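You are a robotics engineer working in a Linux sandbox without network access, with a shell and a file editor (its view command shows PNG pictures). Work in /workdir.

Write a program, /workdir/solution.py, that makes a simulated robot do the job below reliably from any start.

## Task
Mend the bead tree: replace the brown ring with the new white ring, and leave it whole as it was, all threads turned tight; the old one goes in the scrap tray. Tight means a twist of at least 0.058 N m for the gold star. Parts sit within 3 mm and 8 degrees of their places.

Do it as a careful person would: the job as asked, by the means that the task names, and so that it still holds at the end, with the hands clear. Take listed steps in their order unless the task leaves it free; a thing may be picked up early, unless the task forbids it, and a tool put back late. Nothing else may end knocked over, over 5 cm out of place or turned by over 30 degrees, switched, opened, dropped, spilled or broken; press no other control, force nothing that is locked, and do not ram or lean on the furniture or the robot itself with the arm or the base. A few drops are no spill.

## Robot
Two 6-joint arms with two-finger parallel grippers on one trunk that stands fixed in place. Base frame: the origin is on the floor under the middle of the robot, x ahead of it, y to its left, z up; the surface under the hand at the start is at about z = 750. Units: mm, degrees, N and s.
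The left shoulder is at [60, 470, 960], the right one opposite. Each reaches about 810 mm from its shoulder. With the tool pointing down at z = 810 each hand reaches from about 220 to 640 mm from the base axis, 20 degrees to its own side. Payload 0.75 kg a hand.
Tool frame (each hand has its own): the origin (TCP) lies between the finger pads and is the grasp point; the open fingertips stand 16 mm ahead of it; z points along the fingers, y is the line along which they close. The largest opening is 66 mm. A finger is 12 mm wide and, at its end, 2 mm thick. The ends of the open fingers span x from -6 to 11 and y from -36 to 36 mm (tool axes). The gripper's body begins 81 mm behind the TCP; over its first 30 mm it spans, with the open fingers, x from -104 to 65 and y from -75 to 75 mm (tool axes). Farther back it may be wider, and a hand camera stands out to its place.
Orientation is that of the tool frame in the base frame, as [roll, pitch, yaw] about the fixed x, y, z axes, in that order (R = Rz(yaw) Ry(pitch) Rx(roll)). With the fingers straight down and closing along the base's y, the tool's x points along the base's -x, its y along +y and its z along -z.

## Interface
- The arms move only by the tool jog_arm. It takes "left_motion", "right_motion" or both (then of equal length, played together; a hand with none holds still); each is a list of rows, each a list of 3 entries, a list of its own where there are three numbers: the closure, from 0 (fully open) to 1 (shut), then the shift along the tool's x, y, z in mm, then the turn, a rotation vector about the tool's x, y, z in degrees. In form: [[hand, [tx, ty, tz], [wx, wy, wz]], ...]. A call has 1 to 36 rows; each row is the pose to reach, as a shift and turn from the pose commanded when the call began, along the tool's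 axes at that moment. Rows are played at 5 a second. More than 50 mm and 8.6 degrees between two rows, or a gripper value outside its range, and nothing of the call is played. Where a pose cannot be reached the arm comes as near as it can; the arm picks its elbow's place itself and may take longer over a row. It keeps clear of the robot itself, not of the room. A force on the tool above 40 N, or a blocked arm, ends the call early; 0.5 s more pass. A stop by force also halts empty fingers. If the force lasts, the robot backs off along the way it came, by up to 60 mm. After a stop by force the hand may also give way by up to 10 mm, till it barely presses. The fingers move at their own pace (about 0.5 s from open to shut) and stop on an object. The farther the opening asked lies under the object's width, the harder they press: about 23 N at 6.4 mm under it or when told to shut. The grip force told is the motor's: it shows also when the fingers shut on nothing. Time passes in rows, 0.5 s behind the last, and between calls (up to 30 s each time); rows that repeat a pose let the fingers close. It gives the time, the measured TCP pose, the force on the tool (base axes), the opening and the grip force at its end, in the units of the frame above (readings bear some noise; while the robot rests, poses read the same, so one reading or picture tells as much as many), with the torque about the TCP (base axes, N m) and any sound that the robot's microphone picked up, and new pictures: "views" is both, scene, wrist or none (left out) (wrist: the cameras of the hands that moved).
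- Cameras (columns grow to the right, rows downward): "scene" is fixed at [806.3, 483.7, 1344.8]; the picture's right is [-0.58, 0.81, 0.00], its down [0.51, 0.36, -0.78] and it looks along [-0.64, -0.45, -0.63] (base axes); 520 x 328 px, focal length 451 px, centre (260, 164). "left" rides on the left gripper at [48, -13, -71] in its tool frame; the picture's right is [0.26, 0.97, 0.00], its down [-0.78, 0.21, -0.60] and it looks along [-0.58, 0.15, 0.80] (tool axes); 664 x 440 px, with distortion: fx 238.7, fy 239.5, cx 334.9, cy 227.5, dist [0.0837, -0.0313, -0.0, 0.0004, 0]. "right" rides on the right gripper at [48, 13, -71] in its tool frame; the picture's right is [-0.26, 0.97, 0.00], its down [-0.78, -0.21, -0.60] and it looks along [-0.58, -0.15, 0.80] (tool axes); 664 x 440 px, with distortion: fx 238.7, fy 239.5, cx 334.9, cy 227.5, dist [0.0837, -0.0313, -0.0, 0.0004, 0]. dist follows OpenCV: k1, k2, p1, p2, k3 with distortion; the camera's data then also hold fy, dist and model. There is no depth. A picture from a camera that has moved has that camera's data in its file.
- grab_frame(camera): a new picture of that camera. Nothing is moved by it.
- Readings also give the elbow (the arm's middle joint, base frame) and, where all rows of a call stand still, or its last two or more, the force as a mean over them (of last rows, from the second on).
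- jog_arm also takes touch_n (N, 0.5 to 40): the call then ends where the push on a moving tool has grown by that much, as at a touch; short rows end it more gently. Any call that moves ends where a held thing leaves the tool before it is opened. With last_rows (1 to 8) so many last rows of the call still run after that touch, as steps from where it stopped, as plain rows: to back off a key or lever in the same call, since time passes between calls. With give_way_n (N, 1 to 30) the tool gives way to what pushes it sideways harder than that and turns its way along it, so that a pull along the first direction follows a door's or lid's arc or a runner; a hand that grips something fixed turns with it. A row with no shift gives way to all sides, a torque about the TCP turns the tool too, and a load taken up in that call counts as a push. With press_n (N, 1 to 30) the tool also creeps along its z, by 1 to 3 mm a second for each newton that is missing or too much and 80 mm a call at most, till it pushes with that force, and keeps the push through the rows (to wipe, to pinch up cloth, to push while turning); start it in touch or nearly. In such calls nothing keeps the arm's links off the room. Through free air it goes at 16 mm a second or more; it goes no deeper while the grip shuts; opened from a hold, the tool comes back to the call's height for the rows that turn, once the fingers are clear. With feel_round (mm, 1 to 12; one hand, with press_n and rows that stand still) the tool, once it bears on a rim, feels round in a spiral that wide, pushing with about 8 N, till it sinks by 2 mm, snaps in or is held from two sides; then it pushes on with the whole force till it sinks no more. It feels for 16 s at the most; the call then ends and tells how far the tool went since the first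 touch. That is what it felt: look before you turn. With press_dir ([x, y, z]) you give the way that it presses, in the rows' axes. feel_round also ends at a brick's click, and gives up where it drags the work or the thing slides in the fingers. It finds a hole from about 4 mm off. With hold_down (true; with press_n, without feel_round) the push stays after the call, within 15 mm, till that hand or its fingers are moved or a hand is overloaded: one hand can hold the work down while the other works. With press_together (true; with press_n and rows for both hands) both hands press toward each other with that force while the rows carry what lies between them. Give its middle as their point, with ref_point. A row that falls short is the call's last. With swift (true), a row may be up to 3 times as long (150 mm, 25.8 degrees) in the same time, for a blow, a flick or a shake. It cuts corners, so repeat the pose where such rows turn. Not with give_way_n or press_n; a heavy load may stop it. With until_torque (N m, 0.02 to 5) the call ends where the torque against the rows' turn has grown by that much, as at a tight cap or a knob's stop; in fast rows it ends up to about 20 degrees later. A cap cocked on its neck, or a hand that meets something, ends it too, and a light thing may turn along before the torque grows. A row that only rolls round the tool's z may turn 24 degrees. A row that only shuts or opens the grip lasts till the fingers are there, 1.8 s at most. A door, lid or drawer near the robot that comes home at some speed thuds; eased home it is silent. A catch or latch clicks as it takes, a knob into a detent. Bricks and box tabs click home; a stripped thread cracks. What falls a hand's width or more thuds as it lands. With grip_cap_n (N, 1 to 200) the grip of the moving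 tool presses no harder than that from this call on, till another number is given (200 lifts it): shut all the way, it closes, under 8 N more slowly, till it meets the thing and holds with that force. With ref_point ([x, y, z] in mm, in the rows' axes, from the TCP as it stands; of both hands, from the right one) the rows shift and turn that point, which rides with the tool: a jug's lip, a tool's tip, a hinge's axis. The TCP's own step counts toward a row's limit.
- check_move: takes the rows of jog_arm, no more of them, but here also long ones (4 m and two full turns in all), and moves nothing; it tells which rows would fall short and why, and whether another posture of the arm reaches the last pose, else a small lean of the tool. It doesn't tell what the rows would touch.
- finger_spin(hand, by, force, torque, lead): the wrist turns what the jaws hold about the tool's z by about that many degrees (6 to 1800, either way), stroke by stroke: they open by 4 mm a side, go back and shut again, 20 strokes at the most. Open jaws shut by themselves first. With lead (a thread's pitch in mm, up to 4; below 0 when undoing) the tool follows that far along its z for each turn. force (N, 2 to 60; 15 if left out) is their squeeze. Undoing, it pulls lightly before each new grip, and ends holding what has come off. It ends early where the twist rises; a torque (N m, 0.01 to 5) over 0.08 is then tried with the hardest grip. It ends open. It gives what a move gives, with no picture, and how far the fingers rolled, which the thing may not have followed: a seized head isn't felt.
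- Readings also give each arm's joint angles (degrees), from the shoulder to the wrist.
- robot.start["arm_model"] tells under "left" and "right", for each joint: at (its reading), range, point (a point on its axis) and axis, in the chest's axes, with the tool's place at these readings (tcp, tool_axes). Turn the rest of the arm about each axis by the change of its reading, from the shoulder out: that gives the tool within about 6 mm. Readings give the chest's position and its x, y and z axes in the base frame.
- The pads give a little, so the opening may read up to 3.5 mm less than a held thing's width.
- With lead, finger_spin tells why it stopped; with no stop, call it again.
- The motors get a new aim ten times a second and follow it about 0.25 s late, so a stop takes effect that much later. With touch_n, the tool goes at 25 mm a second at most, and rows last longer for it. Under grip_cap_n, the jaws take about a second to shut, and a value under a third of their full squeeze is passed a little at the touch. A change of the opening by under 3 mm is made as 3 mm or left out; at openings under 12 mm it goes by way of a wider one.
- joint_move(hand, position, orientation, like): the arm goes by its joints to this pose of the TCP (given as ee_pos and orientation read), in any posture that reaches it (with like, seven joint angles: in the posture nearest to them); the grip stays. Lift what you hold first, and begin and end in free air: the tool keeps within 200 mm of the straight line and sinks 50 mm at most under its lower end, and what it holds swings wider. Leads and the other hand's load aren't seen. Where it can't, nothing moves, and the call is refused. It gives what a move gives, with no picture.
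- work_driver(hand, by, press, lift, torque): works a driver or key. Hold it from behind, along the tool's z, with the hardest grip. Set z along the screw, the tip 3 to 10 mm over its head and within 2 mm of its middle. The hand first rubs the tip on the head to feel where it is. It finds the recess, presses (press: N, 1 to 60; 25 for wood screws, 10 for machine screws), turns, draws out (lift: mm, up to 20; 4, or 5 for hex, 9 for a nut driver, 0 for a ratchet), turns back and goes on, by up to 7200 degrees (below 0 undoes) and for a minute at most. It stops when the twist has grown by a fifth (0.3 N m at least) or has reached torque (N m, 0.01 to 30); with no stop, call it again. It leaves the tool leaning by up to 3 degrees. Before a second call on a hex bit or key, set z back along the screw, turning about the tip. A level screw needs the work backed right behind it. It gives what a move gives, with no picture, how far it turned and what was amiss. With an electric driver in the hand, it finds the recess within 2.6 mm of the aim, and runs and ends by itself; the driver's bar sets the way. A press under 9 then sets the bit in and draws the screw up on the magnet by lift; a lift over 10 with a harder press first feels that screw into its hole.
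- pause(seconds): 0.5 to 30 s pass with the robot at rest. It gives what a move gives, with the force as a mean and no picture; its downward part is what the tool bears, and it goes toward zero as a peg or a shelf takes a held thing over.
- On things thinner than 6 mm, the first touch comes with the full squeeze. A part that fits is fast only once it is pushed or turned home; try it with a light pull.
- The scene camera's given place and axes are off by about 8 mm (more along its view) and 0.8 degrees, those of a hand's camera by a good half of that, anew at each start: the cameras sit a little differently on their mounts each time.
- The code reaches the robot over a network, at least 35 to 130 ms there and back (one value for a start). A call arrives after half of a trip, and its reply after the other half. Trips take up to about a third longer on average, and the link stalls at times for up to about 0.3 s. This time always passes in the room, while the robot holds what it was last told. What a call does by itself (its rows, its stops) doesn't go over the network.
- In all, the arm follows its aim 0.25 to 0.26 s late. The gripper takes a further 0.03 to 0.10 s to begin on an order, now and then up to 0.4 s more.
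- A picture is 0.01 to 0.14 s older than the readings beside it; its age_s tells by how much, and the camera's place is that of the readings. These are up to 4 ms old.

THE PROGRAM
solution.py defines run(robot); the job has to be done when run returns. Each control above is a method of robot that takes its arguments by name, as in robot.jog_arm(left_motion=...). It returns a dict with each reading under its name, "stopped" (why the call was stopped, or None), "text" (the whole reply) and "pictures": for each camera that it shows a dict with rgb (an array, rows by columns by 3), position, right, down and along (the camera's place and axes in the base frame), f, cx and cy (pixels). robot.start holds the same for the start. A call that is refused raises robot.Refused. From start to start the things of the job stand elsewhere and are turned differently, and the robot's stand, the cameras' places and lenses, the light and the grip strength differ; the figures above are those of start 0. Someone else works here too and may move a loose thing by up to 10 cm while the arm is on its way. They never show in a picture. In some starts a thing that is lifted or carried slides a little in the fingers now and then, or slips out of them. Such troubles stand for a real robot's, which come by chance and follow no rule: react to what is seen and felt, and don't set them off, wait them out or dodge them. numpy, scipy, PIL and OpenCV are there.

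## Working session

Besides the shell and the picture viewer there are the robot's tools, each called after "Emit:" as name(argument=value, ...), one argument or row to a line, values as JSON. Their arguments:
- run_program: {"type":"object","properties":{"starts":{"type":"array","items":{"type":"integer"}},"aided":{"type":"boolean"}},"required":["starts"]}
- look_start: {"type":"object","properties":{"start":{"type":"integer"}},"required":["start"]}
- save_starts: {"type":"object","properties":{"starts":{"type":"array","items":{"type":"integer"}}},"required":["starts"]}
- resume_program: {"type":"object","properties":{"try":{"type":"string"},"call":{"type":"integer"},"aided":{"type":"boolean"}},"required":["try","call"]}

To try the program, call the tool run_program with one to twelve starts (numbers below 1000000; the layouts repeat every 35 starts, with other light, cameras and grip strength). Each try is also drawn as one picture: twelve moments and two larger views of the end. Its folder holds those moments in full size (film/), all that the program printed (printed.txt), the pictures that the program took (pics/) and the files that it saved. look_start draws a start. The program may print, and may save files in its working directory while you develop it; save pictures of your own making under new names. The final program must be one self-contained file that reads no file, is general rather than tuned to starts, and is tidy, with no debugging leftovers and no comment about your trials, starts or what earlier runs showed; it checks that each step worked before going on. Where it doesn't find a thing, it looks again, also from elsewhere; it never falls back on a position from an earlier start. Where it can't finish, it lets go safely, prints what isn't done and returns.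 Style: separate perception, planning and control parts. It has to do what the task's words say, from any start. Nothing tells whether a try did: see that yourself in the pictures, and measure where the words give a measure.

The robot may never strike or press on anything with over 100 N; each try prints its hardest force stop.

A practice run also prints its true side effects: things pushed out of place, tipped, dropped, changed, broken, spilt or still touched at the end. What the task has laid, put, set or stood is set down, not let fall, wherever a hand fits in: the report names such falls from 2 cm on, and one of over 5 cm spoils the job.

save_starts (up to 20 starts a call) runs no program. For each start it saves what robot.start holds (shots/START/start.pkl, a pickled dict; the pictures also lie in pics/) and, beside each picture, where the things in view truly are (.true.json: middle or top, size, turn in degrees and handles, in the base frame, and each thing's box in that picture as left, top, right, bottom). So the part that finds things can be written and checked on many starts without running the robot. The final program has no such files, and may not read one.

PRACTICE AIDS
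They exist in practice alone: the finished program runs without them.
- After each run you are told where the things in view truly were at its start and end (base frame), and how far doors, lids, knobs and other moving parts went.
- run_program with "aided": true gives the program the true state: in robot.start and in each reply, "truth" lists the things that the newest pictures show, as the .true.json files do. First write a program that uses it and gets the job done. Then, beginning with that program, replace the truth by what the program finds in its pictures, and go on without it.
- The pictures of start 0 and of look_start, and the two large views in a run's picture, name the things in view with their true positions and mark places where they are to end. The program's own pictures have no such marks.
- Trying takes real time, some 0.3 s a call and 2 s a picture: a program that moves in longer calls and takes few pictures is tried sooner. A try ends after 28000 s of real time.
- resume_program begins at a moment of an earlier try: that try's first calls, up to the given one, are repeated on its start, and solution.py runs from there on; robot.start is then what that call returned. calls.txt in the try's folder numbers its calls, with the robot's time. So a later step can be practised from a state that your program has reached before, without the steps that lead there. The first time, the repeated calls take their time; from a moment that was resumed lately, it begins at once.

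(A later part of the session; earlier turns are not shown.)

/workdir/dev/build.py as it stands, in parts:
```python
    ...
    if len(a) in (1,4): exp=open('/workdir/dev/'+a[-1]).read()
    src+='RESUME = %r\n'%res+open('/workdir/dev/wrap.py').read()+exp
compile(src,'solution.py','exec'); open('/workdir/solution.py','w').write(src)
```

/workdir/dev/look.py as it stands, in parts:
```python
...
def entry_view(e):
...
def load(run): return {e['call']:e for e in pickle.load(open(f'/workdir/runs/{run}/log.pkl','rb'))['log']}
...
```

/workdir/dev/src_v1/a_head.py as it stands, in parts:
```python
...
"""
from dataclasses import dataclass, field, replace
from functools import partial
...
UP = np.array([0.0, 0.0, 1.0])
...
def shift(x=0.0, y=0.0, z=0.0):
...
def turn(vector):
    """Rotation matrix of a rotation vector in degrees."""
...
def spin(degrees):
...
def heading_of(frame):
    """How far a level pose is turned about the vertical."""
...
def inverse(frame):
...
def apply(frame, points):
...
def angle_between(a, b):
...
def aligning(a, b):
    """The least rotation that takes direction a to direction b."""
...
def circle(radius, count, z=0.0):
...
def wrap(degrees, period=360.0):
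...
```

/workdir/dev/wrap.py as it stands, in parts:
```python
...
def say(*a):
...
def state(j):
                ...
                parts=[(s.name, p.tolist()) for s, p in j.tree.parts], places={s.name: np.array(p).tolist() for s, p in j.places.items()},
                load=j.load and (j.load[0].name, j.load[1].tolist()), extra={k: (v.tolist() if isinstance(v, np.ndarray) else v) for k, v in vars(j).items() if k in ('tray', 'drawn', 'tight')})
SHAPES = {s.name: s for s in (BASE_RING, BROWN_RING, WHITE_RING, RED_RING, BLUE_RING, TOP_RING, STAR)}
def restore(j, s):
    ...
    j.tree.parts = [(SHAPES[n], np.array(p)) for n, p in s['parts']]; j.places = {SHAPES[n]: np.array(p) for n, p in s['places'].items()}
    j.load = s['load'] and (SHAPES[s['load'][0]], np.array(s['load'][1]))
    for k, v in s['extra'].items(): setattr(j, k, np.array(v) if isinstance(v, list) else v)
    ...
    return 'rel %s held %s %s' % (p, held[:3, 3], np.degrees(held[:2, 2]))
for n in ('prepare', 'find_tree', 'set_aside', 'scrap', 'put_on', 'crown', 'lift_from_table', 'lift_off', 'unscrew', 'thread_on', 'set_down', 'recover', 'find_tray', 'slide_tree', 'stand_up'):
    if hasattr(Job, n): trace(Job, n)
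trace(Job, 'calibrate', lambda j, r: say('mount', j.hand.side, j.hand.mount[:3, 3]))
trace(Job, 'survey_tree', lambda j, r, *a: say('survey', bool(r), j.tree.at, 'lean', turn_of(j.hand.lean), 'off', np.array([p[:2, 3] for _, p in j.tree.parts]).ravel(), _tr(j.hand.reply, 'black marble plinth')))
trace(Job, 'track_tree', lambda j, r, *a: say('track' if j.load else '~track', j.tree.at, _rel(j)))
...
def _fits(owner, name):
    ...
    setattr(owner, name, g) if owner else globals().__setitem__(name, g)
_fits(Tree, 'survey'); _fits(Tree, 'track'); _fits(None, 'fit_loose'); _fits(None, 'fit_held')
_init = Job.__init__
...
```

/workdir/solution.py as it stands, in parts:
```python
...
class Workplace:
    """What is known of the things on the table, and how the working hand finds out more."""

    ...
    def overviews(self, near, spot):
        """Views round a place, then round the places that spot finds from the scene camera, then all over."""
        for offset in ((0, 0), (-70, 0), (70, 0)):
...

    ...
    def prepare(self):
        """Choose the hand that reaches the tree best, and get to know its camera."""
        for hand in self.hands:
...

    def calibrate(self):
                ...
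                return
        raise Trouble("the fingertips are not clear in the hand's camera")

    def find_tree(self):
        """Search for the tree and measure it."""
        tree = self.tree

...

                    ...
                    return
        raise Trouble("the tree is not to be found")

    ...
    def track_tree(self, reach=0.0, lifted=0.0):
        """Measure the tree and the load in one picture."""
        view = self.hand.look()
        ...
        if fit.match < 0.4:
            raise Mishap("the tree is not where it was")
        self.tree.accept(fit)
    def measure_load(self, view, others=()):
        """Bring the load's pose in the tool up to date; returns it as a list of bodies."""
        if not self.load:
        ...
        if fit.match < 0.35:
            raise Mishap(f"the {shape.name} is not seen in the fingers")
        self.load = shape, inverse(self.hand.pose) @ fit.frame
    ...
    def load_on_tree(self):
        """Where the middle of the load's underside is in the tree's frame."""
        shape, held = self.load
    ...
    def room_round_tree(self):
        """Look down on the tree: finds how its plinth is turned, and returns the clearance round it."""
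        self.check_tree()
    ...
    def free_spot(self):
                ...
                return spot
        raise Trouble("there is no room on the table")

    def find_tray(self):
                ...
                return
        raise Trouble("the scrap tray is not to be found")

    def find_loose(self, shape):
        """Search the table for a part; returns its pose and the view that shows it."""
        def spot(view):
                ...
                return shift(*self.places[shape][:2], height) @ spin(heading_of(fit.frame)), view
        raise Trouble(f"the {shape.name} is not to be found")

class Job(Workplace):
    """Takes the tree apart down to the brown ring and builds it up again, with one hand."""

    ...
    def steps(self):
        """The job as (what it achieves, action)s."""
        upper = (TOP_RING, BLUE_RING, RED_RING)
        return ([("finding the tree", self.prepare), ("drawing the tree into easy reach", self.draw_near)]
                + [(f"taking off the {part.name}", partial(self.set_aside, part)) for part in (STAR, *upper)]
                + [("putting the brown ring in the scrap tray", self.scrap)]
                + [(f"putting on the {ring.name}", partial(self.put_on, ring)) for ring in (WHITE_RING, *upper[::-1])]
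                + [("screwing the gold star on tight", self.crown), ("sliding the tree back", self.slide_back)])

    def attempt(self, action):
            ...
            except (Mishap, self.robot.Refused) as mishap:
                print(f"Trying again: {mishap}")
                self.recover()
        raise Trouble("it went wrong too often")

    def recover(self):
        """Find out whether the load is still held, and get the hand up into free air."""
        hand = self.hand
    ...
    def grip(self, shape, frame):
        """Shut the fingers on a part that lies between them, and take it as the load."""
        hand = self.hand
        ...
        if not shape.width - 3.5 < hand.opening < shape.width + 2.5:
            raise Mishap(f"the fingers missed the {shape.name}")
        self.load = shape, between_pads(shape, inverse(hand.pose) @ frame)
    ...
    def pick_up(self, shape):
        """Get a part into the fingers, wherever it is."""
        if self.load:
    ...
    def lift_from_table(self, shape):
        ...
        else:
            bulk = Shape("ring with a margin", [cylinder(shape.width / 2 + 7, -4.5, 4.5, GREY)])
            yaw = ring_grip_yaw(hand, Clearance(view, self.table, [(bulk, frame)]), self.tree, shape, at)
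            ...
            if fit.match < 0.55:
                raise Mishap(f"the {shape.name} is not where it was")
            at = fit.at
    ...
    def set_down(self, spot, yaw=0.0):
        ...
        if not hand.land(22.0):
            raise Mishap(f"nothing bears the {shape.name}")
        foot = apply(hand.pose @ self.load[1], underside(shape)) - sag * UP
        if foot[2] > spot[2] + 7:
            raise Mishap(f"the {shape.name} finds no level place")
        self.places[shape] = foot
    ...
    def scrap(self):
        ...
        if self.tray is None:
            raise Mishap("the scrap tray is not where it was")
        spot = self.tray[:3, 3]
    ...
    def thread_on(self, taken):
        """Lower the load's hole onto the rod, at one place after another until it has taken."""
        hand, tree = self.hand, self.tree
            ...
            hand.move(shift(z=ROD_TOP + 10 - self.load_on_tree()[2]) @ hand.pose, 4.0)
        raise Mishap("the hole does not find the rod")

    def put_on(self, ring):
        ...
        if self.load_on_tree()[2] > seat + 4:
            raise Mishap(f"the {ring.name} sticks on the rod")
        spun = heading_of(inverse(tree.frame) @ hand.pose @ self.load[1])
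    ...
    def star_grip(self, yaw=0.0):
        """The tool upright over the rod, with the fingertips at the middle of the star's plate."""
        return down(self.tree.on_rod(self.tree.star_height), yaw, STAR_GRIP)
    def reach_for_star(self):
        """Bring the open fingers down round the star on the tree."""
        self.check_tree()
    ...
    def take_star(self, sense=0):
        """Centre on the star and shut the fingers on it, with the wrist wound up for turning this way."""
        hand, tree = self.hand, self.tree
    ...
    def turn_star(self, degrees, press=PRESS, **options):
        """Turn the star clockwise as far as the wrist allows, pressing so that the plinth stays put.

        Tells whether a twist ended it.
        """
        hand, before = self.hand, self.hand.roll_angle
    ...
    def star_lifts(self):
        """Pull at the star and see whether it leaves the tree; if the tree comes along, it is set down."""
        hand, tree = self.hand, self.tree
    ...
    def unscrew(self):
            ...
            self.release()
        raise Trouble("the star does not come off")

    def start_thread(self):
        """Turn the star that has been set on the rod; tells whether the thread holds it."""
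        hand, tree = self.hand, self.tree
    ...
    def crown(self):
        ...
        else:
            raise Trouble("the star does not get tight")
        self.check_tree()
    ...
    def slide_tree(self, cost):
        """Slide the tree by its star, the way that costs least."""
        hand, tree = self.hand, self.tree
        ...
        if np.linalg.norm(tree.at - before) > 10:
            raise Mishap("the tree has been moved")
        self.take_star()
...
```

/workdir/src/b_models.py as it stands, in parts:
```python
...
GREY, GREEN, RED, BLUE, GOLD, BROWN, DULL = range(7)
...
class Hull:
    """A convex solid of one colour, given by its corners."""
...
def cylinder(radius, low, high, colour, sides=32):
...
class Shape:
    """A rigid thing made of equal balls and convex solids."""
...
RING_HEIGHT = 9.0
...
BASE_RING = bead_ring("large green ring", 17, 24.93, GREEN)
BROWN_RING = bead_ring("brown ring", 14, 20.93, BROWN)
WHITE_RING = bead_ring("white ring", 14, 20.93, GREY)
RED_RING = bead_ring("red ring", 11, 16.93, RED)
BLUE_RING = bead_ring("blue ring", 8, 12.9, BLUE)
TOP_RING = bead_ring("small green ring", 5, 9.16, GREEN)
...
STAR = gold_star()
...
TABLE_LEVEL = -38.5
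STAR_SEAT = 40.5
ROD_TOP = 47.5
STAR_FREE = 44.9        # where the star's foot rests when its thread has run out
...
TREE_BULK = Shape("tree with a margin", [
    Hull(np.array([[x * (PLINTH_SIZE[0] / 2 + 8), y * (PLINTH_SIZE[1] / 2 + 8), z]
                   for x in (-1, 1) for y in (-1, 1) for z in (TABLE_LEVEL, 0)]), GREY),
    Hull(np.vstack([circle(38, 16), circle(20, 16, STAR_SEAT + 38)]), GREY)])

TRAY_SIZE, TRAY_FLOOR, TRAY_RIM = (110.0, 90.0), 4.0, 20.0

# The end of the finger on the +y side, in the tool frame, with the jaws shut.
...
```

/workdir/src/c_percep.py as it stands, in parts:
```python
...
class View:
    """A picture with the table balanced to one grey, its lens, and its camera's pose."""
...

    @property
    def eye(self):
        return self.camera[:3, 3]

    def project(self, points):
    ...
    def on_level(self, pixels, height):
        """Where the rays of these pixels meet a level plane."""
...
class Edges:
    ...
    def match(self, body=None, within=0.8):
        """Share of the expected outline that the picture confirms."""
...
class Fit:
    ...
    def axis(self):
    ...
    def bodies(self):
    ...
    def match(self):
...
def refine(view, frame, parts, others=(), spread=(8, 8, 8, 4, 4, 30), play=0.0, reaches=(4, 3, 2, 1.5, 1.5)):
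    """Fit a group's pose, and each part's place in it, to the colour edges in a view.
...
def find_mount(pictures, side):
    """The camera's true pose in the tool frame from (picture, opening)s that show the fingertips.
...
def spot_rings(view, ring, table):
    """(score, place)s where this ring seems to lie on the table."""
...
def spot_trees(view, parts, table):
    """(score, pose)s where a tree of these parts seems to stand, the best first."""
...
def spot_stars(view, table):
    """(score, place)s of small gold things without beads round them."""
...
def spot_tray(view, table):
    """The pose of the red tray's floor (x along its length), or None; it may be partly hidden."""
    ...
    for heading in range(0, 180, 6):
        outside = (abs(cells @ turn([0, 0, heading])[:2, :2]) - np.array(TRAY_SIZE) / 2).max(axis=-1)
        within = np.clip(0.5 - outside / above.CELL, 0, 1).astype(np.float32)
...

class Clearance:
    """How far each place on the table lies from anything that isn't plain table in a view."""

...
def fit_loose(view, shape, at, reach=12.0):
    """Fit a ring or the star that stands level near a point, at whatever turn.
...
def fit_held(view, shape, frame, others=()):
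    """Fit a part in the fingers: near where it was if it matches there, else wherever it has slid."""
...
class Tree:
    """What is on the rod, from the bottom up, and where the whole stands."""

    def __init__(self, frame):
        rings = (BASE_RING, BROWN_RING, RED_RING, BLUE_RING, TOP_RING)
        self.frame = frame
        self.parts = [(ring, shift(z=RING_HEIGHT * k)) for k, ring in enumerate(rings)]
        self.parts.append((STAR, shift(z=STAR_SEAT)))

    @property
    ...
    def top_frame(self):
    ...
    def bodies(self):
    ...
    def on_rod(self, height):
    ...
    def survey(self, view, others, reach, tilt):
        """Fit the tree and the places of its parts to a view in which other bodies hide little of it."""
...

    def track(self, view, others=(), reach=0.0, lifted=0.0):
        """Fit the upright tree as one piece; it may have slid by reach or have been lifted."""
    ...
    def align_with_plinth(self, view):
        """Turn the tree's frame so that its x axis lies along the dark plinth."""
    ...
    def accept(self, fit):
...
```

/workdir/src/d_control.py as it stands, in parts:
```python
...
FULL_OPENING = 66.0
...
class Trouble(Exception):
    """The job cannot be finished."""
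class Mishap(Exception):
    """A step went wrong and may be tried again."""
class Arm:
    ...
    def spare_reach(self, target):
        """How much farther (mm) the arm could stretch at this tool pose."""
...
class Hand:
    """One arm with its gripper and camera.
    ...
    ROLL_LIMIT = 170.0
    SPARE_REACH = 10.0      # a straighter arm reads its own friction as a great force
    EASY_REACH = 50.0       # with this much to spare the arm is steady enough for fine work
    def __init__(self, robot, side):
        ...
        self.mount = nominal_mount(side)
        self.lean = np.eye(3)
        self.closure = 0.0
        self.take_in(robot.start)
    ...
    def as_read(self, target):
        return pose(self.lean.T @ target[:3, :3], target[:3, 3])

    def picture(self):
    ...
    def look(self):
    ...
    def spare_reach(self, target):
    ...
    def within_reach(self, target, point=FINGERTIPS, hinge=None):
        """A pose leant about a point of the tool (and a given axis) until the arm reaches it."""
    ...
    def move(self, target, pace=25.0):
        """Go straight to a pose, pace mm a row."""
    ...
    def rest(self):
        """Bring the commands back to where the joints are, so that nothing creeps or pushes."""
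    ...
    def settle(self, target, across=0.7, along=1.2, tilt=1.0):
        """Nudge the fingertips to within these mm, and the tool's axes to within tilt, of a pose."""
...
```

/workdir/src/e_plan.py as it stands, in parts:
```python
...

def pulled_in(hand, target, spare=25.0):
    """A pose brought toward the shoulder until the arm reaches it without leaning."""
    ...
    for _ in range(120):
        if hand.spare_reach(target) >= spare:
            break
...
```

View /workdir/pics/m.png

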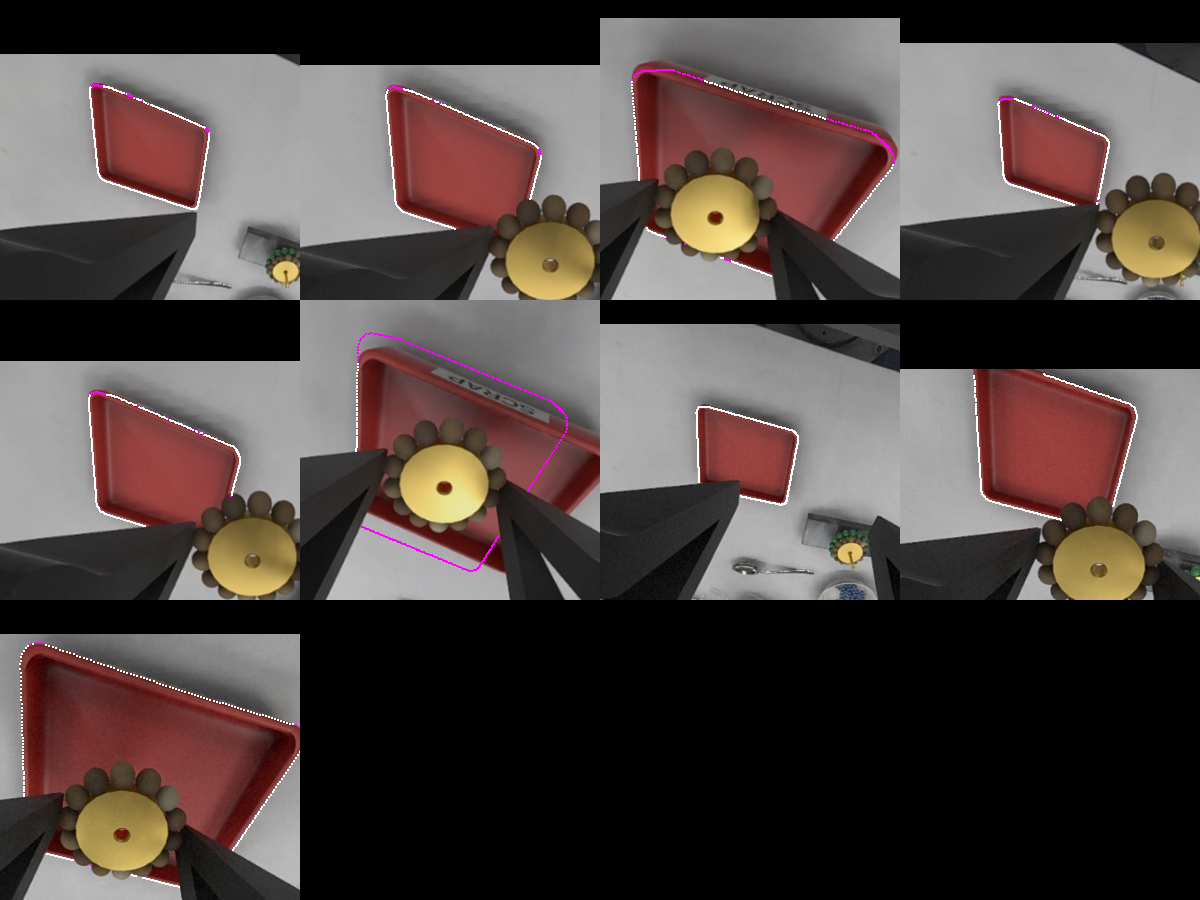

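```bash
cd /workdir; cat > dev/t_top.py <<'E'
import sys; sys.argv=['x']
exec(open('/workdir/dev/look.py').read())
SH={s.name:s for s in (BASE_RING,BROWN_RING,WHITE_RING,RED_RING,BLUE_RING,TOP_RING,STAR)}
for run in ('028_start1','028_start15'):
    L=load(run); last=None
    for c,e in L.items():
        if not e['tag'].endswith('survey_tree') or e['state']['load'] or c<19: continue
        st=e['state']; names=[n for n,_ in st['parts']]
        if names==last: continue
        last=names; v=entry_view(e); out=[]
        seq=[BASE_RING, WHITE_RING if 'white ring' in names or len(names)==1 else BROWN_RING, RED_RING, BLUE_RING, TOP_RING, STAR]
        for n in (len(names)-1,len(names),len(names)+1):
            if not 1<=n<=6: out.append('      -      '); continue
            t=Tree(np.array(st['frame'])); t.parts=[(s,shift(z=(STAR_SEAT if len(names)==6 else STAR_FREE) if s is STAR else 9*k)) for k,s in enumerate(seq[:n])]
            t0=time.time(); f=t.survey(v,[],14,1.5); out.append('%.2f top %.2f'%(f.match,f.edges.match(n-1)))
        print(run,c,len(names),' | '.join(out),'%.1fs'%(time.time()-t0))
E
python3 dev/t_top.py
```

```text
028_start1 22 6 0.70 top 0.44 | 0.80 top 0.77 |       -       0.2s
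028_start1 153 5 0.63 top 0.46 | 0.79 top 0.87 | 0.67 top 0.23 0.3s
028_start1 183 4 0.58 top 0.41 | 0.80 top 0.89 | 0.62 top 0.11 0.2s
028_start1 212 3 0.55 top 0.40 | 0.85 top 0.92 | 0.55 top 0.09 0.2s
028_start1 241 2 0.40 top 0.36 | 0.86 top 0.94 | 0.46 top 0.09 0.2s
028_start1 272 1       -       | 0.93 top 0.93 | 0.51 top 0.12 0.1s
028_start1 327 2 0.39 top 0.35 | 0.78 top 0.80 | 0.41 top 0.07 0.2s
028_start1 378 3 0.57 top 0.41 | 0.83 top 0.92 | 0.54 top 0.07 0.2s
028_start1 445 4 0.56 top 0.39 | 0.78 top 0.88 | 0.61 top 0.11 0.2s
028_start1 508 5 0.61 top 0.47 | 0.78 top 0.88 | 0.66 top 0.20 0.3s
028_start1 681 6 0.66 top 0.43 | 0.78 top 0.85 |       -       0.3s
028_start15 21 6 0.68 top 0.40 | 0.77 top 0.76 |       -       0.3s
028_start15 187 5 0.63 top 0.46 | 0.78 top 0.84 | 0.64 top 0.18 0.3s
028_start15 221 4 0.56 top 0.39 | 0.80 top 0.90 | 0.61 top 0.10 0.2s
028_start15 251 3 0.54 top 0.40 | 0.84 top 0.92 | 0.55 top 0.09 0.2s
028_start15 284 2 0.37 top 0.34 | 0.85 top 0.90 | 0.45 top 0.09 0.2s
```

```bash
cd /workdir; cp -r src dev/src_v2; python3 - <<'E'
import re
def sub(f, a, b, n=1):
    s=open(f).read(); assert s.count(a)>=1, (f,a); assert n!=1 or s.count(a)==1, (f,a,s.count(a)); open(f,'w').write(s.replace(a,b))
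B,C,D,P='src/b_models.py','src/c_percep.py','src/d_control.py','src/e_plan.py'
sub(B,'''TRAY_SIZE, TRAY_FLOOR, TRAY_RIM = (110.0, 90.0), 4.0, 20.0
''','''TRAY_SIZE, TRAY_FLOOR, TRAY_RIM = np.array([110.0, 90.0]), 4.0, 20.0


def scrap_tray():
    """The tray's outside, about the middle of its floor."""
    corners = circle(8.0, 24) @ turn([0, 0, 7.5])
    rim = corners + np.sign(corners) * [*(TRAY_SIZE / 2 - 8), 0]
    return Shape("scrap tray", [Hull(np.vstack([rim + TRAY_RIM * UP, 0.92 * rim]) - TRAY_FLOOR * UP, RED)])


TRAY = scrap_tray()
''')
sub(C,"np.array(TRAY_SIZE) / 2","TRAY_SIZE / 2")
sub(C,'''class Clearance:
''','''def fit_tray(view, frame, others):
    return refine(view, frame, [(TRAY, np.eye(4))], others, (20, 20, 6, 3, 3, 10), reaches=(24, 16, 10, 6, 4, 2, 1.5))


def lies_in(tray, at):
    """Whether a place is over the tray's floor."""
    return bool((abs(apply(inverse(tray), at)[:2]) < TRAY_SIZE / 2 - 15).all())


class Clearance:
''')
sub(C,'''    def __init__(self, frame):
        rings = (BASE_RING, BROWN_RING, RED_RING, BLUE_RING, TOP_RING)
        self.frame = frame
        self.parts = [(ring, shift(z=RING_HEIGHT * k)) for k, ring in enumerate(rings)]
        self.parts.append((STAR, shift(z=STAR_SEAT)))
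''','''    def __init__(self):
        self.frame, self.parts = np.eye(4), []
        for ring in (BASE_RING, BROWN_RING, RED_RING, BLUE_RING, TOP_RING):
            self.add(ring)
        self.parts.append((STAR, shift(z=STAR_SEAT)))

    def add(self, shape, heading=0.0):
        """Record a part that has been set on the rod; the star then stands on the end of its thread."""
        height = STAR_FREE if shape is STAR else RING_HEIGHT * len(self.parts)
        self.parts = self.parts + [(shape, shift(z=height) @ spin(heading))]
''')
sub(C,'''    def track(self, view, others=(), reach=0.0, lifted=0.0):''','''    def topped_by(self, view, shape):
        """Whether a view shows one more part on the rod than is recorded."""
        taller = copy(self)
        taller.add(shape)
        without, with_it = (tree.survey(view, [], 14.0, 1.5).edges.match(len(tree.parts) - 1) for tree in (self, taller))
        return with_it > max(without, 0.45)

    def track(self, view, others=(), reach=0.0, lifted=0.0):''')
sub('src/a_head.py','from dataclasses import','from copy import copy\nfrom dataclasses import')
sub(D,'SPARE_REACH = 10.0 ','SPARE_REACH = 25.0 ')
sub(D,'''        self.lean = np.eye(3)
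''','''        self.lean = np.eye(3)               # with the arm stretched along the base's x
''')
sub(D,'''    @property
    def pose(self):
        return pose(self.lean @ self.reading[:3, :3], self.reading[:3, 3])
''','''    def swing(self, frame):
        """How the arm is turned about its shoulder when the tool is there; the lean turns with it."""
        x, y, _ = frame[:3, 3] - self.arm.shoulder
        return turn([0, 0, np.degrees(np.arctan2(y, x))])

    def leant(self, frame, lean):
        swing = self.swing(frame)
        return pose(swing @ lean @ swing.T @ frame[:3, :3], frame[:3, 3])

    def add_lean(self, rot):
        swing = self.swing(self.reading)
        self.lean = swing.T @ rot @ swing @ self.lean

    @property
    def pose(self):
        return self.leant(self.reading, self.lean)
''')
sub(D,"return pose(self.lean.T @ target[:3, :3], target[:3, 3])","return self.leant(target, self.lean.T)")
sub(P,'''def pulled_in(hand, target, spare=25.0):''','''def resting_pose(hand, shape, held, spot, yaw):
    """The tool's pose with a held part at a spot, and how far the part's rim then hangs lower."""
    tool = hand.within_reach(placing(held, underside(shape), spot, yaw), apply(held, underside(shape)))
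    return tool, shape.width / 2 * np.linalg.norm((tool @ held)[:2, 2])


def askew(shape, held):
    """Whether a part sits too badly in the fingers to go onto the rod; the star is turned about the tool's axis."""
    tilt = angle_between(held[:3, 2], -UP)
    return tilt > 4 or abs(held[0, 3]) > 1.8 if shape is STAR else tilt > 10


def pulled_in(hand, target):''')
sub(P,"hand.spare_reach(target) >= spare:","hand.spare_reach(target) >= hand.SPARE_REACH:")
E
cat > src/f_job.py <<'E'
# ---------------------------------------------------------------------------
# The job
# ---------------------------------------------------------------------------

class Workplace:
    """What is known of the things on the table, and how the working hand finds out more."""

    def __init__(self, robot):
        self.robot = robot
        self.hands = [Hand(robot, side) for side in ("left", "right")]
        self.hand = self.hands[0]
        self.table = TABLE_HEIGHT
        self.tree = Tree()
        self.tray = None
        self.places = {}        # where the undersides of loose parts were last seen
        self.load = None        # (shape, pose in the tool) of what the fingers hold
        self.astray = None      # a part that has left the fingers and may or may not be on the rod

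    # --- getting about -----------------------------------------------------

    def rise(self, height=None):
        lift = (height or self.table + TRAVEL_HEIGHT) - self.hand.pose[2, 3]
        if lift > 4:
            self.hand.move(shift(z=lift) @ self.hand.pose, 12.0)

    def travel(self, target):
        """Go up, across and down to a pose; a short way needs no more height than its ends have."""
        now, height = self.hand.pose, self.table + TRAVEL_HEIGHT
        near = np.linalg.norm(now[:2, 3] - target[:2, 3]) < 50
        if near:
            height = min(height, max(now[2, 3], target[2, 3]))
        self.rise(height)
        if height > target[2, 3] + 8:
            self.hand.move(shift(z=height - target[2, 3]) @ target)
        self.hand.move(target, 12.0 if near or height > target[2, 3] + 8 else 25.0)

    def withdraw(self, hand):
        hand.move(down([320.0, 0.8 * hand.arm.shoulder[1], self.table + 290]))

    def scene_view(self):
        return View(self.robot.grab_frame(camera="scene")["pictures"]["scene"])

    def overview(self, place):
        self.travel(overview_pose(self.hand, place, self.table))
        return self.hand.look()

    def overviews(self, near, spot):
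        """Views round a place, then round the places that spot finds from the scene camera, then all over."""
        for offset in ((0, 0), (-70, 0), (70, 0)):
            yield self.overview(near[:2] + offset)
        self.withdraw(self.hand)
        for place in spot(self.scene_view()):
            yield self.overview(place)
        for offset in ((0, 150), (0, -150), (-110, 150), (-110, -150), (110, 150), (110, -150), (-50, 320), (-50, -320)):
            yield self.overview(self.tree.at[:2] + offset)

    # --- finding things ----------------------------------------------------

    def prepare(self):
        """Choose the hand that reaches the tree best, and get to know its camera."""
        for hand in self.hands:
            self.withdraw(hand)
        views = [self.scene_view()] + [View(hand.picture()) for hand in self.hands]
        views += [View(picture) for picture in self.robot.start["pictures"].values()]
        sightings = [found for view in views for found in spot_trees(view, self.tree.model, self.table)]
        self.tree.frame = max(sightings, key=lambda found: found[0])[1] if sightings else shift(400, 0, self.table)
        self.hand = max(self.hands, key=lambda hand: hand.spare_reach(down(self.tree.at)))
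        self.calibrate()
        self.find_tree()
        rings = spot_rings(views[0], WHITE_RING, self.table)
        self.places[WHITE_RING] = np.r_[rings[0][1] if rings else self.tree.at[:2], self.table]
        self.tray = spot_tray(views[0], self.table)

    def calibrate(self):
        hand = self.hand
        for offset in ((-120, 140), (-120, -140), (-60, 220), (-160, 0)):
            self.travel(pulled_in(hand, down(self.tree.at + [*offset, 170])))
            pictures = []
            for opening in (FULL_OPENING, 33.0):
                hand.jaws(opening)
                pictures.append((hand.picture(), hand.opening))
            hand.mount, quality = find_mount(pictures, hand.side)
            hand.jaws(FULL_OPENING)
            if quality > 0.75:
                return
        raise Trouble("the fingertips are not clear in the hand's camera")

    def find_tree(self):
        """Search for the tree and measure it."""
        tree = self.tree

        def spot(view):
            return [frame[:2, 3] for _, frame in spot_trees(view, tree.model, self.table)]

        for view in self.overviews(tree.at, spot):
            for place in spot(view)[:2]:
                tree.frame = shift(*place, self.table - TABLE_LEVEL) @ pose(tree.frame[:3, :3])
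                self.travel(down([*place, self.table + TRAVEL_HEIGHT + 20]))
                if self.survey_tree(self.hand.look(), 40.0, 8.0) and self.survey_tree(self.tree_view()):
                    return
        raise Trouble("the tree is not to be found")

    def tree_view(self, starred=False):
        """A view from where the tree's rod or star shows well."""
        offset = [5, 0, 110] if self.load else [-15, 0, 103] if starred or self.tree.top is STAR else [-32, 0, 75]
        self.travel(down(self.tree.at + offset))
        return self.hand.look()

    def survey_tree(self, view, reach=14.0, tilt=1.5):
        """Measure the tree, if it shows; as it stands upright, this also tells how the hand leans."""
        hand, tree = self.hand, self.tree
        fit = tree.survey(view, self.measure_load(view), reach, tilt)
        if fit.match < 0.5:
            return False
        in_tool = inverse(hand.pose) @ fit.frame
        hand.add_lean(aligning(fit.axis, UP))
        fit.frame = hand.pose @ in_tool
        tree.accept(fit)
        self.table = tree.at[2] + TABLE_LEVEL
        return True

    def check_tree(self):
        if not self.survey_tree(self.tree_view()):
            self.find_tree()

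    def track_tree(self, reach=0.0, lifted=0.0):
        """Measure the tree and the load in one picture."""
        view = self.hand.look()
        fit = self.tree.track(view, self.measure_load(view, self.tree.bodies), reach, lifted)
        if fit.match < 0.4:
            raise Mishap("the tree is not where it was")
        self.tree.accept(fit)

    def look_for_astray(self):
        """See whether the part that has left the fingers is on the rod, and record it there if so."""
        if self.tree.topped_by(self.tree_view(self.astray is STAR), self.astray):
            self.tree.add(self.astray)
        self.astray = None

    def measure_load(self, view, others=()):
        """Bring the load's pose in the tool up to date; returns it as a list of bodies."""
        if not self.load:
            return []
        shape, held = self.load
        fit = fit_held(view, shape, self.hand.pose @ held, others)
        if fit.match < 0.35 or not self.holds():
            raise Mishap(f"the {shape.name} is not seen in the fingers")
        self.load = shape, inverse(self.hand.pose) @ fit.frame
        return fit.bodies

    def holds(self):
        return self.hand.opening > self.load[0].width - 4

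    def load_on_tree(self):
        """Where the middle of the load's underside is in the tree's frame."""
        shape, held = self.load
        return apply(inverse(self.tree.frame) @ self.hand.pose @ held, underside(shape))

    def room_round_tree(self):
        """Look down on the tree: finds how its plinth is turned, and returns the clearance round it."""
        self.check_tree()
        view = self.overview(self.tree.at)
        self.tree.align_with_plinth(view)
        return Clearance(view, self.table, [(TREE_BULK, self.tree.frame)])

    def free_spot(self):
        tree, toward = self.tree, np.sign(self.hand.arm.shoulder[1])
        for offset in ((-75, 170), (-75, 290), (20, 170), (-75, -170)):
            view = self.overview(tree.at[:2] + np.multiply(offset, [1, toward]))
            spot = parking_spot(self.hand, Clearance(view, self.table), tree, self.table)
            if spot is not None:
                return spot
        raise Trouble("there is no room on the table")

    def find_tray(self):
        def spot(view):
            tray = spot_tray(view, self.table)
            return [] if tray is None else [tray[:2, 3]]

        for view in self.overviews(self.tree.at if self.tray is None else self.tray[:3, 3], spot):
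            self.tray = spot_tray(view, self.table)
            if self.tray is not None:
                return
        raise Trouble("the scrap tray is not to be found")

    def find_loose(self, shape):
        """Search the table for a part; returns its pose and the view that shows it."""
        def spot(view):
            found = spot_stars(view, self.table) if shape is STAR else spot_rings(view, shape, self.table)
            return [place for _, place in found if np.linalg.norm(place - self.tree.at[:2]) > 40]

        height = self.places[shape][2] - underside(shape)[2]
        for view in self.overviews(self.places[shape], spot):
            fits = [fit_loose(view, shape, [*place, height]) for place in spot(view)]
            fit = max(fits, key=lambda f: f.match, default=None)
            if fit and fit.match > 0.55:
                self.places[shape][:2] = view.on_level(view.project(fit.at), height)[0, :2]
                return shift(*self.places[shape][:2], height) @ spin(heading_of(fit.frame)), view
        raise Trouble(f"the {shape.name} is not to be found")


class Job(Workplace):
    """Takes the tree apart down to the brown ring and builds it up again, with one hand."""

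    TRIES = 8
    STROKES = 30
    PRESS = 8.0                     # N on the star while it is turned
    SNUG, TIGHT = 0.08, 0.14        # N m
    SEARCH = [(0, 0), (0, 0), (0, 0), (1.1, 0), (-1.1, 0), (0, 1.1), (0, -1.1), (2, 0), (-2, 0)]

    def __init__(self, robot):
        super().__init__(robot)
        self.drawn = np.zeros(3)    # how far the tree has been slid from its place

    def steps(self):
        """The job as (what it achieves, action)s."""
        upper = (TOP_RING, BLUE_RING, RED_RING)
        return ([("finding the tree", self.prepare), ("drawing the tree into easy reach", self.draw_near)]
                + [(f"taking off the {part.name}", partial(self.set_aside, part)) for part in (STAR, *upper)]
                + [("putting the brown ring in the scrap tray", self.scrap)]
                + [(f"putting on the {ring.name}", partial(self.put_on, ring)) for ring in (WHITE_RING, *upper[::-1])]
                + [("screwing the gold star on tight", self.crown), ("sliding the tree back", self.slide_back)])

    def attempt(self, action):
        for tried in range(self.TRIES):
            try:
                if tried:
                    self.recover()
                return action()
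            except (Mishap, self.robot.Refused) as mishap:
                print(f"Trying again: {mishap}")
        raise Trouble("it went wrong too often")

    def recover(self):
        """Find out whether the load is still held, and get the hand up into free air."""
        hand = self.hand
        hand.rest()
        if self.load and self.load[0] is self.tree.top:
            self.load = None
        elif self.load and not self.holds():
            self.astray, self.load = self.load[0], None
            self.places[self.astray] = np.r_[hand.pose[:2, 3], self.table]
        if not self.load and hand.closure == 1:
            hand.jaws(hand.opening + 14)
        self.rise()
        if self.astray:
            hand.jaws(FULL_OPENING)
            self.look_for_astray()

    def clear_away(self):
        """Set down whatever is still held, and take the hand out of the way."""
        self.recover()
        if self.load:
            self.set_down(self.free_spot())
            self.rise()
        self.withdraw(self.hand)

    # --- picking up and setting down ---------------------------------------

    def grip(self, shape, frame):
        """Shut the fingers on a part that lies between them, and take it as the load."""
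        hand = self.hand
        hand.jaws(0)
        if not shape.width - 3.5 < hand.opening < shape.width + 2.5:
            raise Mishap(f"the fingers missed the {shape.name}")
        self.load = shape, between_pads(shape, inverse(hand.pose) @ frame)

    def release(self):
        shape = self.load[0]
        self.hand.rest()
        if not self.holds():
            raise Mishap(f"the {shape.name} has slipped out")
        self.hand.jaws(shape.width + 8 if shape is BROWN_RING else opening_for(shape))
        self.load = None

    def pick_up(self, shape):
        """Get a part into the fingers, wherever it is."""
        if self.load:
            return
        if self.tree.top is shape:
            self.unscrew() if shape is STAR else self.lift_off(shape)
        else:
            self.lift_from_table(shape, *self.find_loose(shape))

    def fetch(self, shape):
        """Get a part squarely into the fingers; one that sits askew is set down and taken anew."""
        self.pick_up(shape)
        if askew(*self.load):
            self.set_down(self.free_spot())
            self.pick_up(shape)

    def lift_off(self, ring):
        hand, tree = self.hand, self.tree
        self.check_tree()
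        hand.jaws(opening_for(ring))
        hand.move(down(tree.on_rod(ROD_TOP + 12), 0, RING_GRIP), 12.0)
        self.track_tree(8.0)
        hand.move(down(tree.top_frame[:3, 3] + 3 * UP, 0, RING_GRIP), 6.0)
        self.track_tree()
        hand.settle(down(tree.top_frame[:3, 3], 0, RING_GRIP), across=1.0)
        self.grip(ring, tree.top_frame)
        tree.parts.pop()
        hand.move(shift(z=ROD_TOP + 10 - self.load_on_tree()[2]) @ hand.pose, 4.0)
        self.track_tree(5.0)

    def lift_from_table(self, shape, frame, view):
        hand, point = self.hand, STAR_GRIP if shape is STAR else RING_GRIP
        at = frame[:3, 3]
        if shape is STAR:
            yaw = flat_grip_yaw(hand, at, heading_of(frame), self.tree)
        else:
            bulk = Shape("ring with a margin", [cylinder(shape.width / 2 + 7, -4.5, 4.5, GREY)])
            yaw = ring_grip_yaw(hand, Clearance(view, self.table, [(bulk, frame)]), self.tree, shape, at)
        hand.jaws(opening_for(shape))
        self.travel(hand.within_reach(down(at, yaw, point), point) @ shift(z=-50))
        for reach, back in ((25.0, 22.0), (6.0, 5.0), (3.0, 0.0)):
            fit = fit_loose(hand.look(), shape, at, reach)
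            if fit.match < 0.55:
                raise Mishap(f"the {shape.name} is not where it was")
            at = fit.at
            if shape is STAR:
                yaw += wrap(heading_of(fit.frame) - yaw, 180)
            target = hand.within_reach(down(at, yaw, point), point)
            if back:
                hand.move(target @ shift(z=-back), 6.0)
        hand.settle(shift(z=3) @ target, across=0.8 if shape is STAR else 1.2, along=2.5, tilt=1.2)
        hand.lower(point, at, 2.0)
        self.grip(shape, fit.frame)
        hand.move(shift(z=15) @ hand.pose, 4.0)
        self.measure_load(hand.look())

    def hover_over(self, spot, yaw):
        """Bring the load over a spot; returns the view from there and the load's bodies."""
        self.travel(shift(z=35) @ resting_pose(self.hand, *self.load, spot, yaw)[0])
        view = self.hand.look()
        return view, self.measure_load(view)

    def lay(self, spot, yaw):
        """Lower the load until the surface at a spot bears it, let go, and see that it stays there."""
        hand, shape = self.hand, self.load[0]
        target, sag = resting_pose(hand, *self.load, spot, yaw)
        hand.move(shift(z=sag + 9) @ target, 6.0)
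        if not hand.land(22.0):
            raise Mishap(f"nothing bears the {shape.name}")
        foot = apply(hand.pose @ self.load[1], underside(shape)) - sag * UP
        if foot[2] > spot[2] + 8:
            raise Mishap(f"the {shape.name} finds no level place")
        self.places[shape] = foot
        self.release()
        hand.move(hand.pose @ shift(z=-25), 6.0)
        fit = fit_loose(hand.look(), shape, foot - underside(shape))
        if fit.match < 0.45:
            raise Mishap(f"the {shape.name} has not stayed where it was put")
        self.places[shape] = fit.at + underside(shape)

    def set_down(self, spot):
        self.hover_over(spot, 0.0)
        self.lay(spot, 0.0)

    def set_aside(self, shape):
        spot = self.free_spot()
        self.pick_up(shape)
        self.set_down(spot)

    def scrap(self):
        hand = self.hand
        if self.tray is None or not self.load:
            self.find_tray()
        if self.tree.top is BROWN_RING:
            self.lift_off(BROWN_RING)
        elif not self.load:
            frame, view = self.find_loose(BROWN_RING)
            if lies_in(self.tray, frame[:3, 3]):
                return
            self.lift_from_table(BROWN_RING, frame, view)
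        self.travel(pulled_in(hand, down([self.tray[0, 3] + 25, self.tray[1, 3], self.table + TRAVEL_HEIGHT + 20])))
        self.tray = spot_tray(hand.look(), self.table)
        if self.tray is None:
            raise Mishap("the scrap tray is not where it was")
        yaw = flat_grip_yaw(hand, self.tray[:3, 3], heading_of(self.tray) + 90, self.tree)
        view, load = self.hover_over(self.tray[:3, 3], yaw)
        fit = fit_tray(view, self.tray, load)
        if fit.match < 0.4:
            raise Mishap("the scrap tray is not under the hand")
        self.tray = fit.frame
        self.lay(fit.at, yaw)
        if not lies_in(self.tray, self.places[BROWN_RING]):
            raise Mishap("the brown ring has missed the tray")

    # --- the rod -----------------------------------------------------------

    def thread_on(self, taken):
        """Lower the load's hole onto the rod, at one place after another until it has taken."""
        hand, tree = self.hand, self.tree
        bottom = underside(self.load[0])

        def hover(height):
            return placing(self.load[1], bottom, tree.on_rod(ROD_TOP + height))

        self.travel(hover(20))
        self.track_tree(15.0)
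        for offset in self.SEARCH:
            aside = np.r_[offset, 0]
            hand.move(shift(*aside) @ hover(8), 4.0)
            self.track_tree()
            hand.settle(shift(*aside) @ hover(4), across=0.8, along=2.0)
            self.track_tree()
            hand.lower(apply(self.load[1], bottom), tree.on_rod(ROD_TOP - 5.5) + aside)
            self.track_tree(5.0)
            if askew(*self.load):
                raise Mishap(f"the {self.load[0].name} has shifted in the fingers")
            if taken():
                return
            hand.move(shift(z=ROD_TOP + 10 - self.load_on_tree()[2]) @ hand.pose, 4.0)
        raise Mishap("the hole does not find the rod")

    def put_on(self, ring):
        hand, tree = self.hand, self.tree
        if tree.top is ring:
            return
        self.check_tree()
        self.fetch(ring)
        self.thread_on(lambda: self.load_on_tree()[2] < ROD_TOP - 3.5)
        seat = RING_HEIGHT * (len(tree.parts) - 0.5)
        while self.load_on_tree()[2] > seat + 9 and not hand.borne():
            height = max(self.load_on_tree()[2] - 15, seat + 5)
            hand.move(placing(self.load[1], underside(ring), tree.on_rod(height)), 3.0)
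            self.track_tree()
        hand.land(14.0)
        self.track_tree()
        if self.load_on_tree()[2] > seat + 4:
            raise Mishap(f"the {ring.name} sticks on the rod")
        self.release()
        self.astray = ring
        self.look_for_astray()
        if tree.top is not ring:
            raise Mishap(f"the {ring.name} is not seen on the tree")

    # --- the star ----------------------------------------------------------

    def star_grip(self, yaw=0.0):
        """The tool upright over the rod, with the fingertips at the middle of the star's plate."""
        return down(self.tree.on_rod(self.tree.star_height), yaw, STAR_GRIP)

    def reach_for_star(self):
        """Bring the open fingers down round the star on the tree."""
        self.check_tree()
        self.hand.jaws(opening_for(STAR))
        self.hand.move(shift(z=12) @ self.star_grip(), 10.0)
        self.track_tree(8.0)
        self.hand.move(self.star_grip(), 5.0)

    def take_star(self, sense=0):
        """Centre on the star and shut the fingers on it, with the wrist wound up for turning this way."""
        hand, tree = self.hand, self.tree

        def wind_up():
            angle = hand.roll_for(heading_of(tree.top_frame))
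            options = [a for a in angle + np.arange(-360, 361, 180) if abs(a) < hand.ROLL_LIMIT]
            hand.roll_to(max(options, key=lambda a: sense * a if sense else -abs(a - hand.roll_angle)))

        wind_up()
        self.track_tree(6.0)
        wind_up()
        upright = self.star_grip(heading_of(hand.pose))
        hand.settle(hand.within_reach(upright, hinge=upright[:3, 1]), across=0.8, along=2.0, tilt=0.8)
        self.grip(STAR, tree.top_frame)

    def turn_star(self, degrees, press=PRESS, **options):
        """Turn the star clockwise as far as the wrist allows, pressing so that the plinth stays put.

        Tells whether a twist ended it.
        """
        hand, before = self.hand, self.hand.roll_angle
        hand.bear_down(press)
        stopped = hand.roll(np.clip(degrees, before - hand.ROLL_LIMIT, before + hand.ROLL_LIMIT), **options)
        self.tree.turn_star(before - hand.roll_angle)
        return stopped

    def star_lifts(self):
        """Pull at the star and see whether it leaves the tree; if the tree comes along, it is set down."""
        hand, tree = self.hand, self.tree
        standing, before = tree.at[2], self.load_on_tree()[2]
        hand.pull_up(7.0)
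        risen, laden = self.load_on_tree()[2] - before, hand.laden()
        star = tree.parts.pop()
        try:
            self.track_tree(5.0, risen)
            free = self.load_on_tree()[2] - before > risen / 2
        except Mishap:
            free = not laden
        if not free:
            tree.parts.append(star)
            tree.frame = shift(z=standing - tree.at[2]) @ tree.frame
            hand.land(risen + 6)
        return free

    def unscrew(self):
        self.reach_for_star()
        for _ in range(self.STROKES):
            self.take_star(-1)
            self.turn_star(-360)
            if self.tree.star_height >= STAR_FREE and self.star_lifts():
                self.hand.move(shift(z=10) @ self.hand.pose, 3.0)
                return
            self.release()
        raise Trouble("the star does not come off")

    def start_thread(self):
        """Turn the star that has been set on the rod; tells whether the thread holds it."""
        hand, tree = self.hand, self.tree
        x, y, height = self.load_on_tree()
        if np.hypot(x, y) > 2.5 or height > ROD_TOP - 0.3:
            return False
        tree.add(STAR, heading_of(inverse(tree.frame) @ hand.pose @ self.load[1]))
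        self.turn_star(200, self.PRESS / 2, pace=12.0, until_torque=self.SNUG)
        if not self.star_lifts():
            self.release()
            return True
        hand.move(shift(z=4) @ hand.pose, 3.0)
        hand.roll_to(hand.roll_for(0.0))
        return False

    def crown(self):
        if self.tree.top is STAR:
            self.reach_for_star()
        else:
            self.check_tree()
            self.fetch(STAR)
            self.thread_on(self.start_thread)
        snug = False
        for _ in range(self.STROKES):
            self.take_star(1)
            tight = snug and self.turn_star(90, pace=3.0, until_torque=self.TIGHT)
            snug = not snug and self.turn_star(360, pace=12.0, until_torque=self.SNUG)
            self.release()
            if tight:
                break
        else:
            raise Trouble("the star does not get tight")
        if self.tree.star_height > STAR_SEAT + 1.2:
            self.unscrew()
            raise Mishap("the star jams before it is down")
        self.check_tree()

    # --- the whole tree ----------------------------------------------------

    def slide_tree(self, cost):
        """Slide the tree by its star, the way that costs least."""
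        hand, tree = self.hand, self.tree
        way = sliding_way(self.room_round_tree(), tree, cost)
        if np.linalg.norm(way) < 8:
            return
        before = tree.at
        self.reach_for_star()
        if np.linalg.norm(tree.at - before) > 10:
            raise Mishap("the tree has been moved")
        self.take_star()
        hand.move(shift(*way) @ hand.pose, 3.0)
        tree.frame, self.drawn = shift(*way) @ tree.frame, self.drawn + way
        hand.land(10.0)
        self.release()
        self.check_tree()

    def lacking_reach(self, way, wanted):
        return max(wanted - self.hand.spare_reach(shift(*way) @ self.star_grip()), 0)

    def draw_near(self):
        hand = self.hand
        if self.lacking_reach(np.zeros(3), hand.EASY_REACH) > 15:
            self.slide_tree(lambda way: self.lacking_reach(way, hand.EASY_REACH) + 0.1 * np.linalg.norm(way))

    def slide_back(self):
        if np.linalg.norm(self.drawn) > 8:
            self.slide_tree(lambda way: np.linalg.norm(self.drawn + way)
                            + 5 * self.lacking_reach(way, self.hand.SPARE_REACH - 5))


def run(robot):
    job = Job(robot)
    steps = job.steps()
    try:
        while steps:
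            job.attempt(steps[0][1])
            steps.pop(0)
    except Trouble as trouble:
        print(f"Giving up: {trouble}. Not done: {', '.join(name for name, _ in steps)}.")
    try:
        job.attempt(job.clear_away)
    except Trouble as trouble:
        print(f"The hand could not be cleared away: {trouble}.")
E
python3 - <<'E'
def sub(f, a, b):
    s=open(f).read(); assert s.count(a)==1, (f,a); open(f,'w').write(s.replace(a,b))
W='/workdir/dev/wrap.py'
sub(W,"'find_tray', 'slide_tree', 'stand_up')","'find_tray', 'find_loose', 'look_for_astray', 'lay', 'slide_tree', 'stand_up')")
sub(W,"_fits(None, 'fit_held')","_fits(None, 'fit_held'); _fits(None, 'fit_tray')")
sub(W,"say('survey', bool(r)","say('~survey' if r else 'survey', bool(r)")
sub(W,"    j.load = s['load']","    j.astray = SHAPES.get(s.get('astray'))\n    j.load = s['load']")
sub(W,"load=j.load and (","astray=j.astray and j.astray.name, load=j.load and (")
E
python3 dev/build.py
```

```text
(no output)
```

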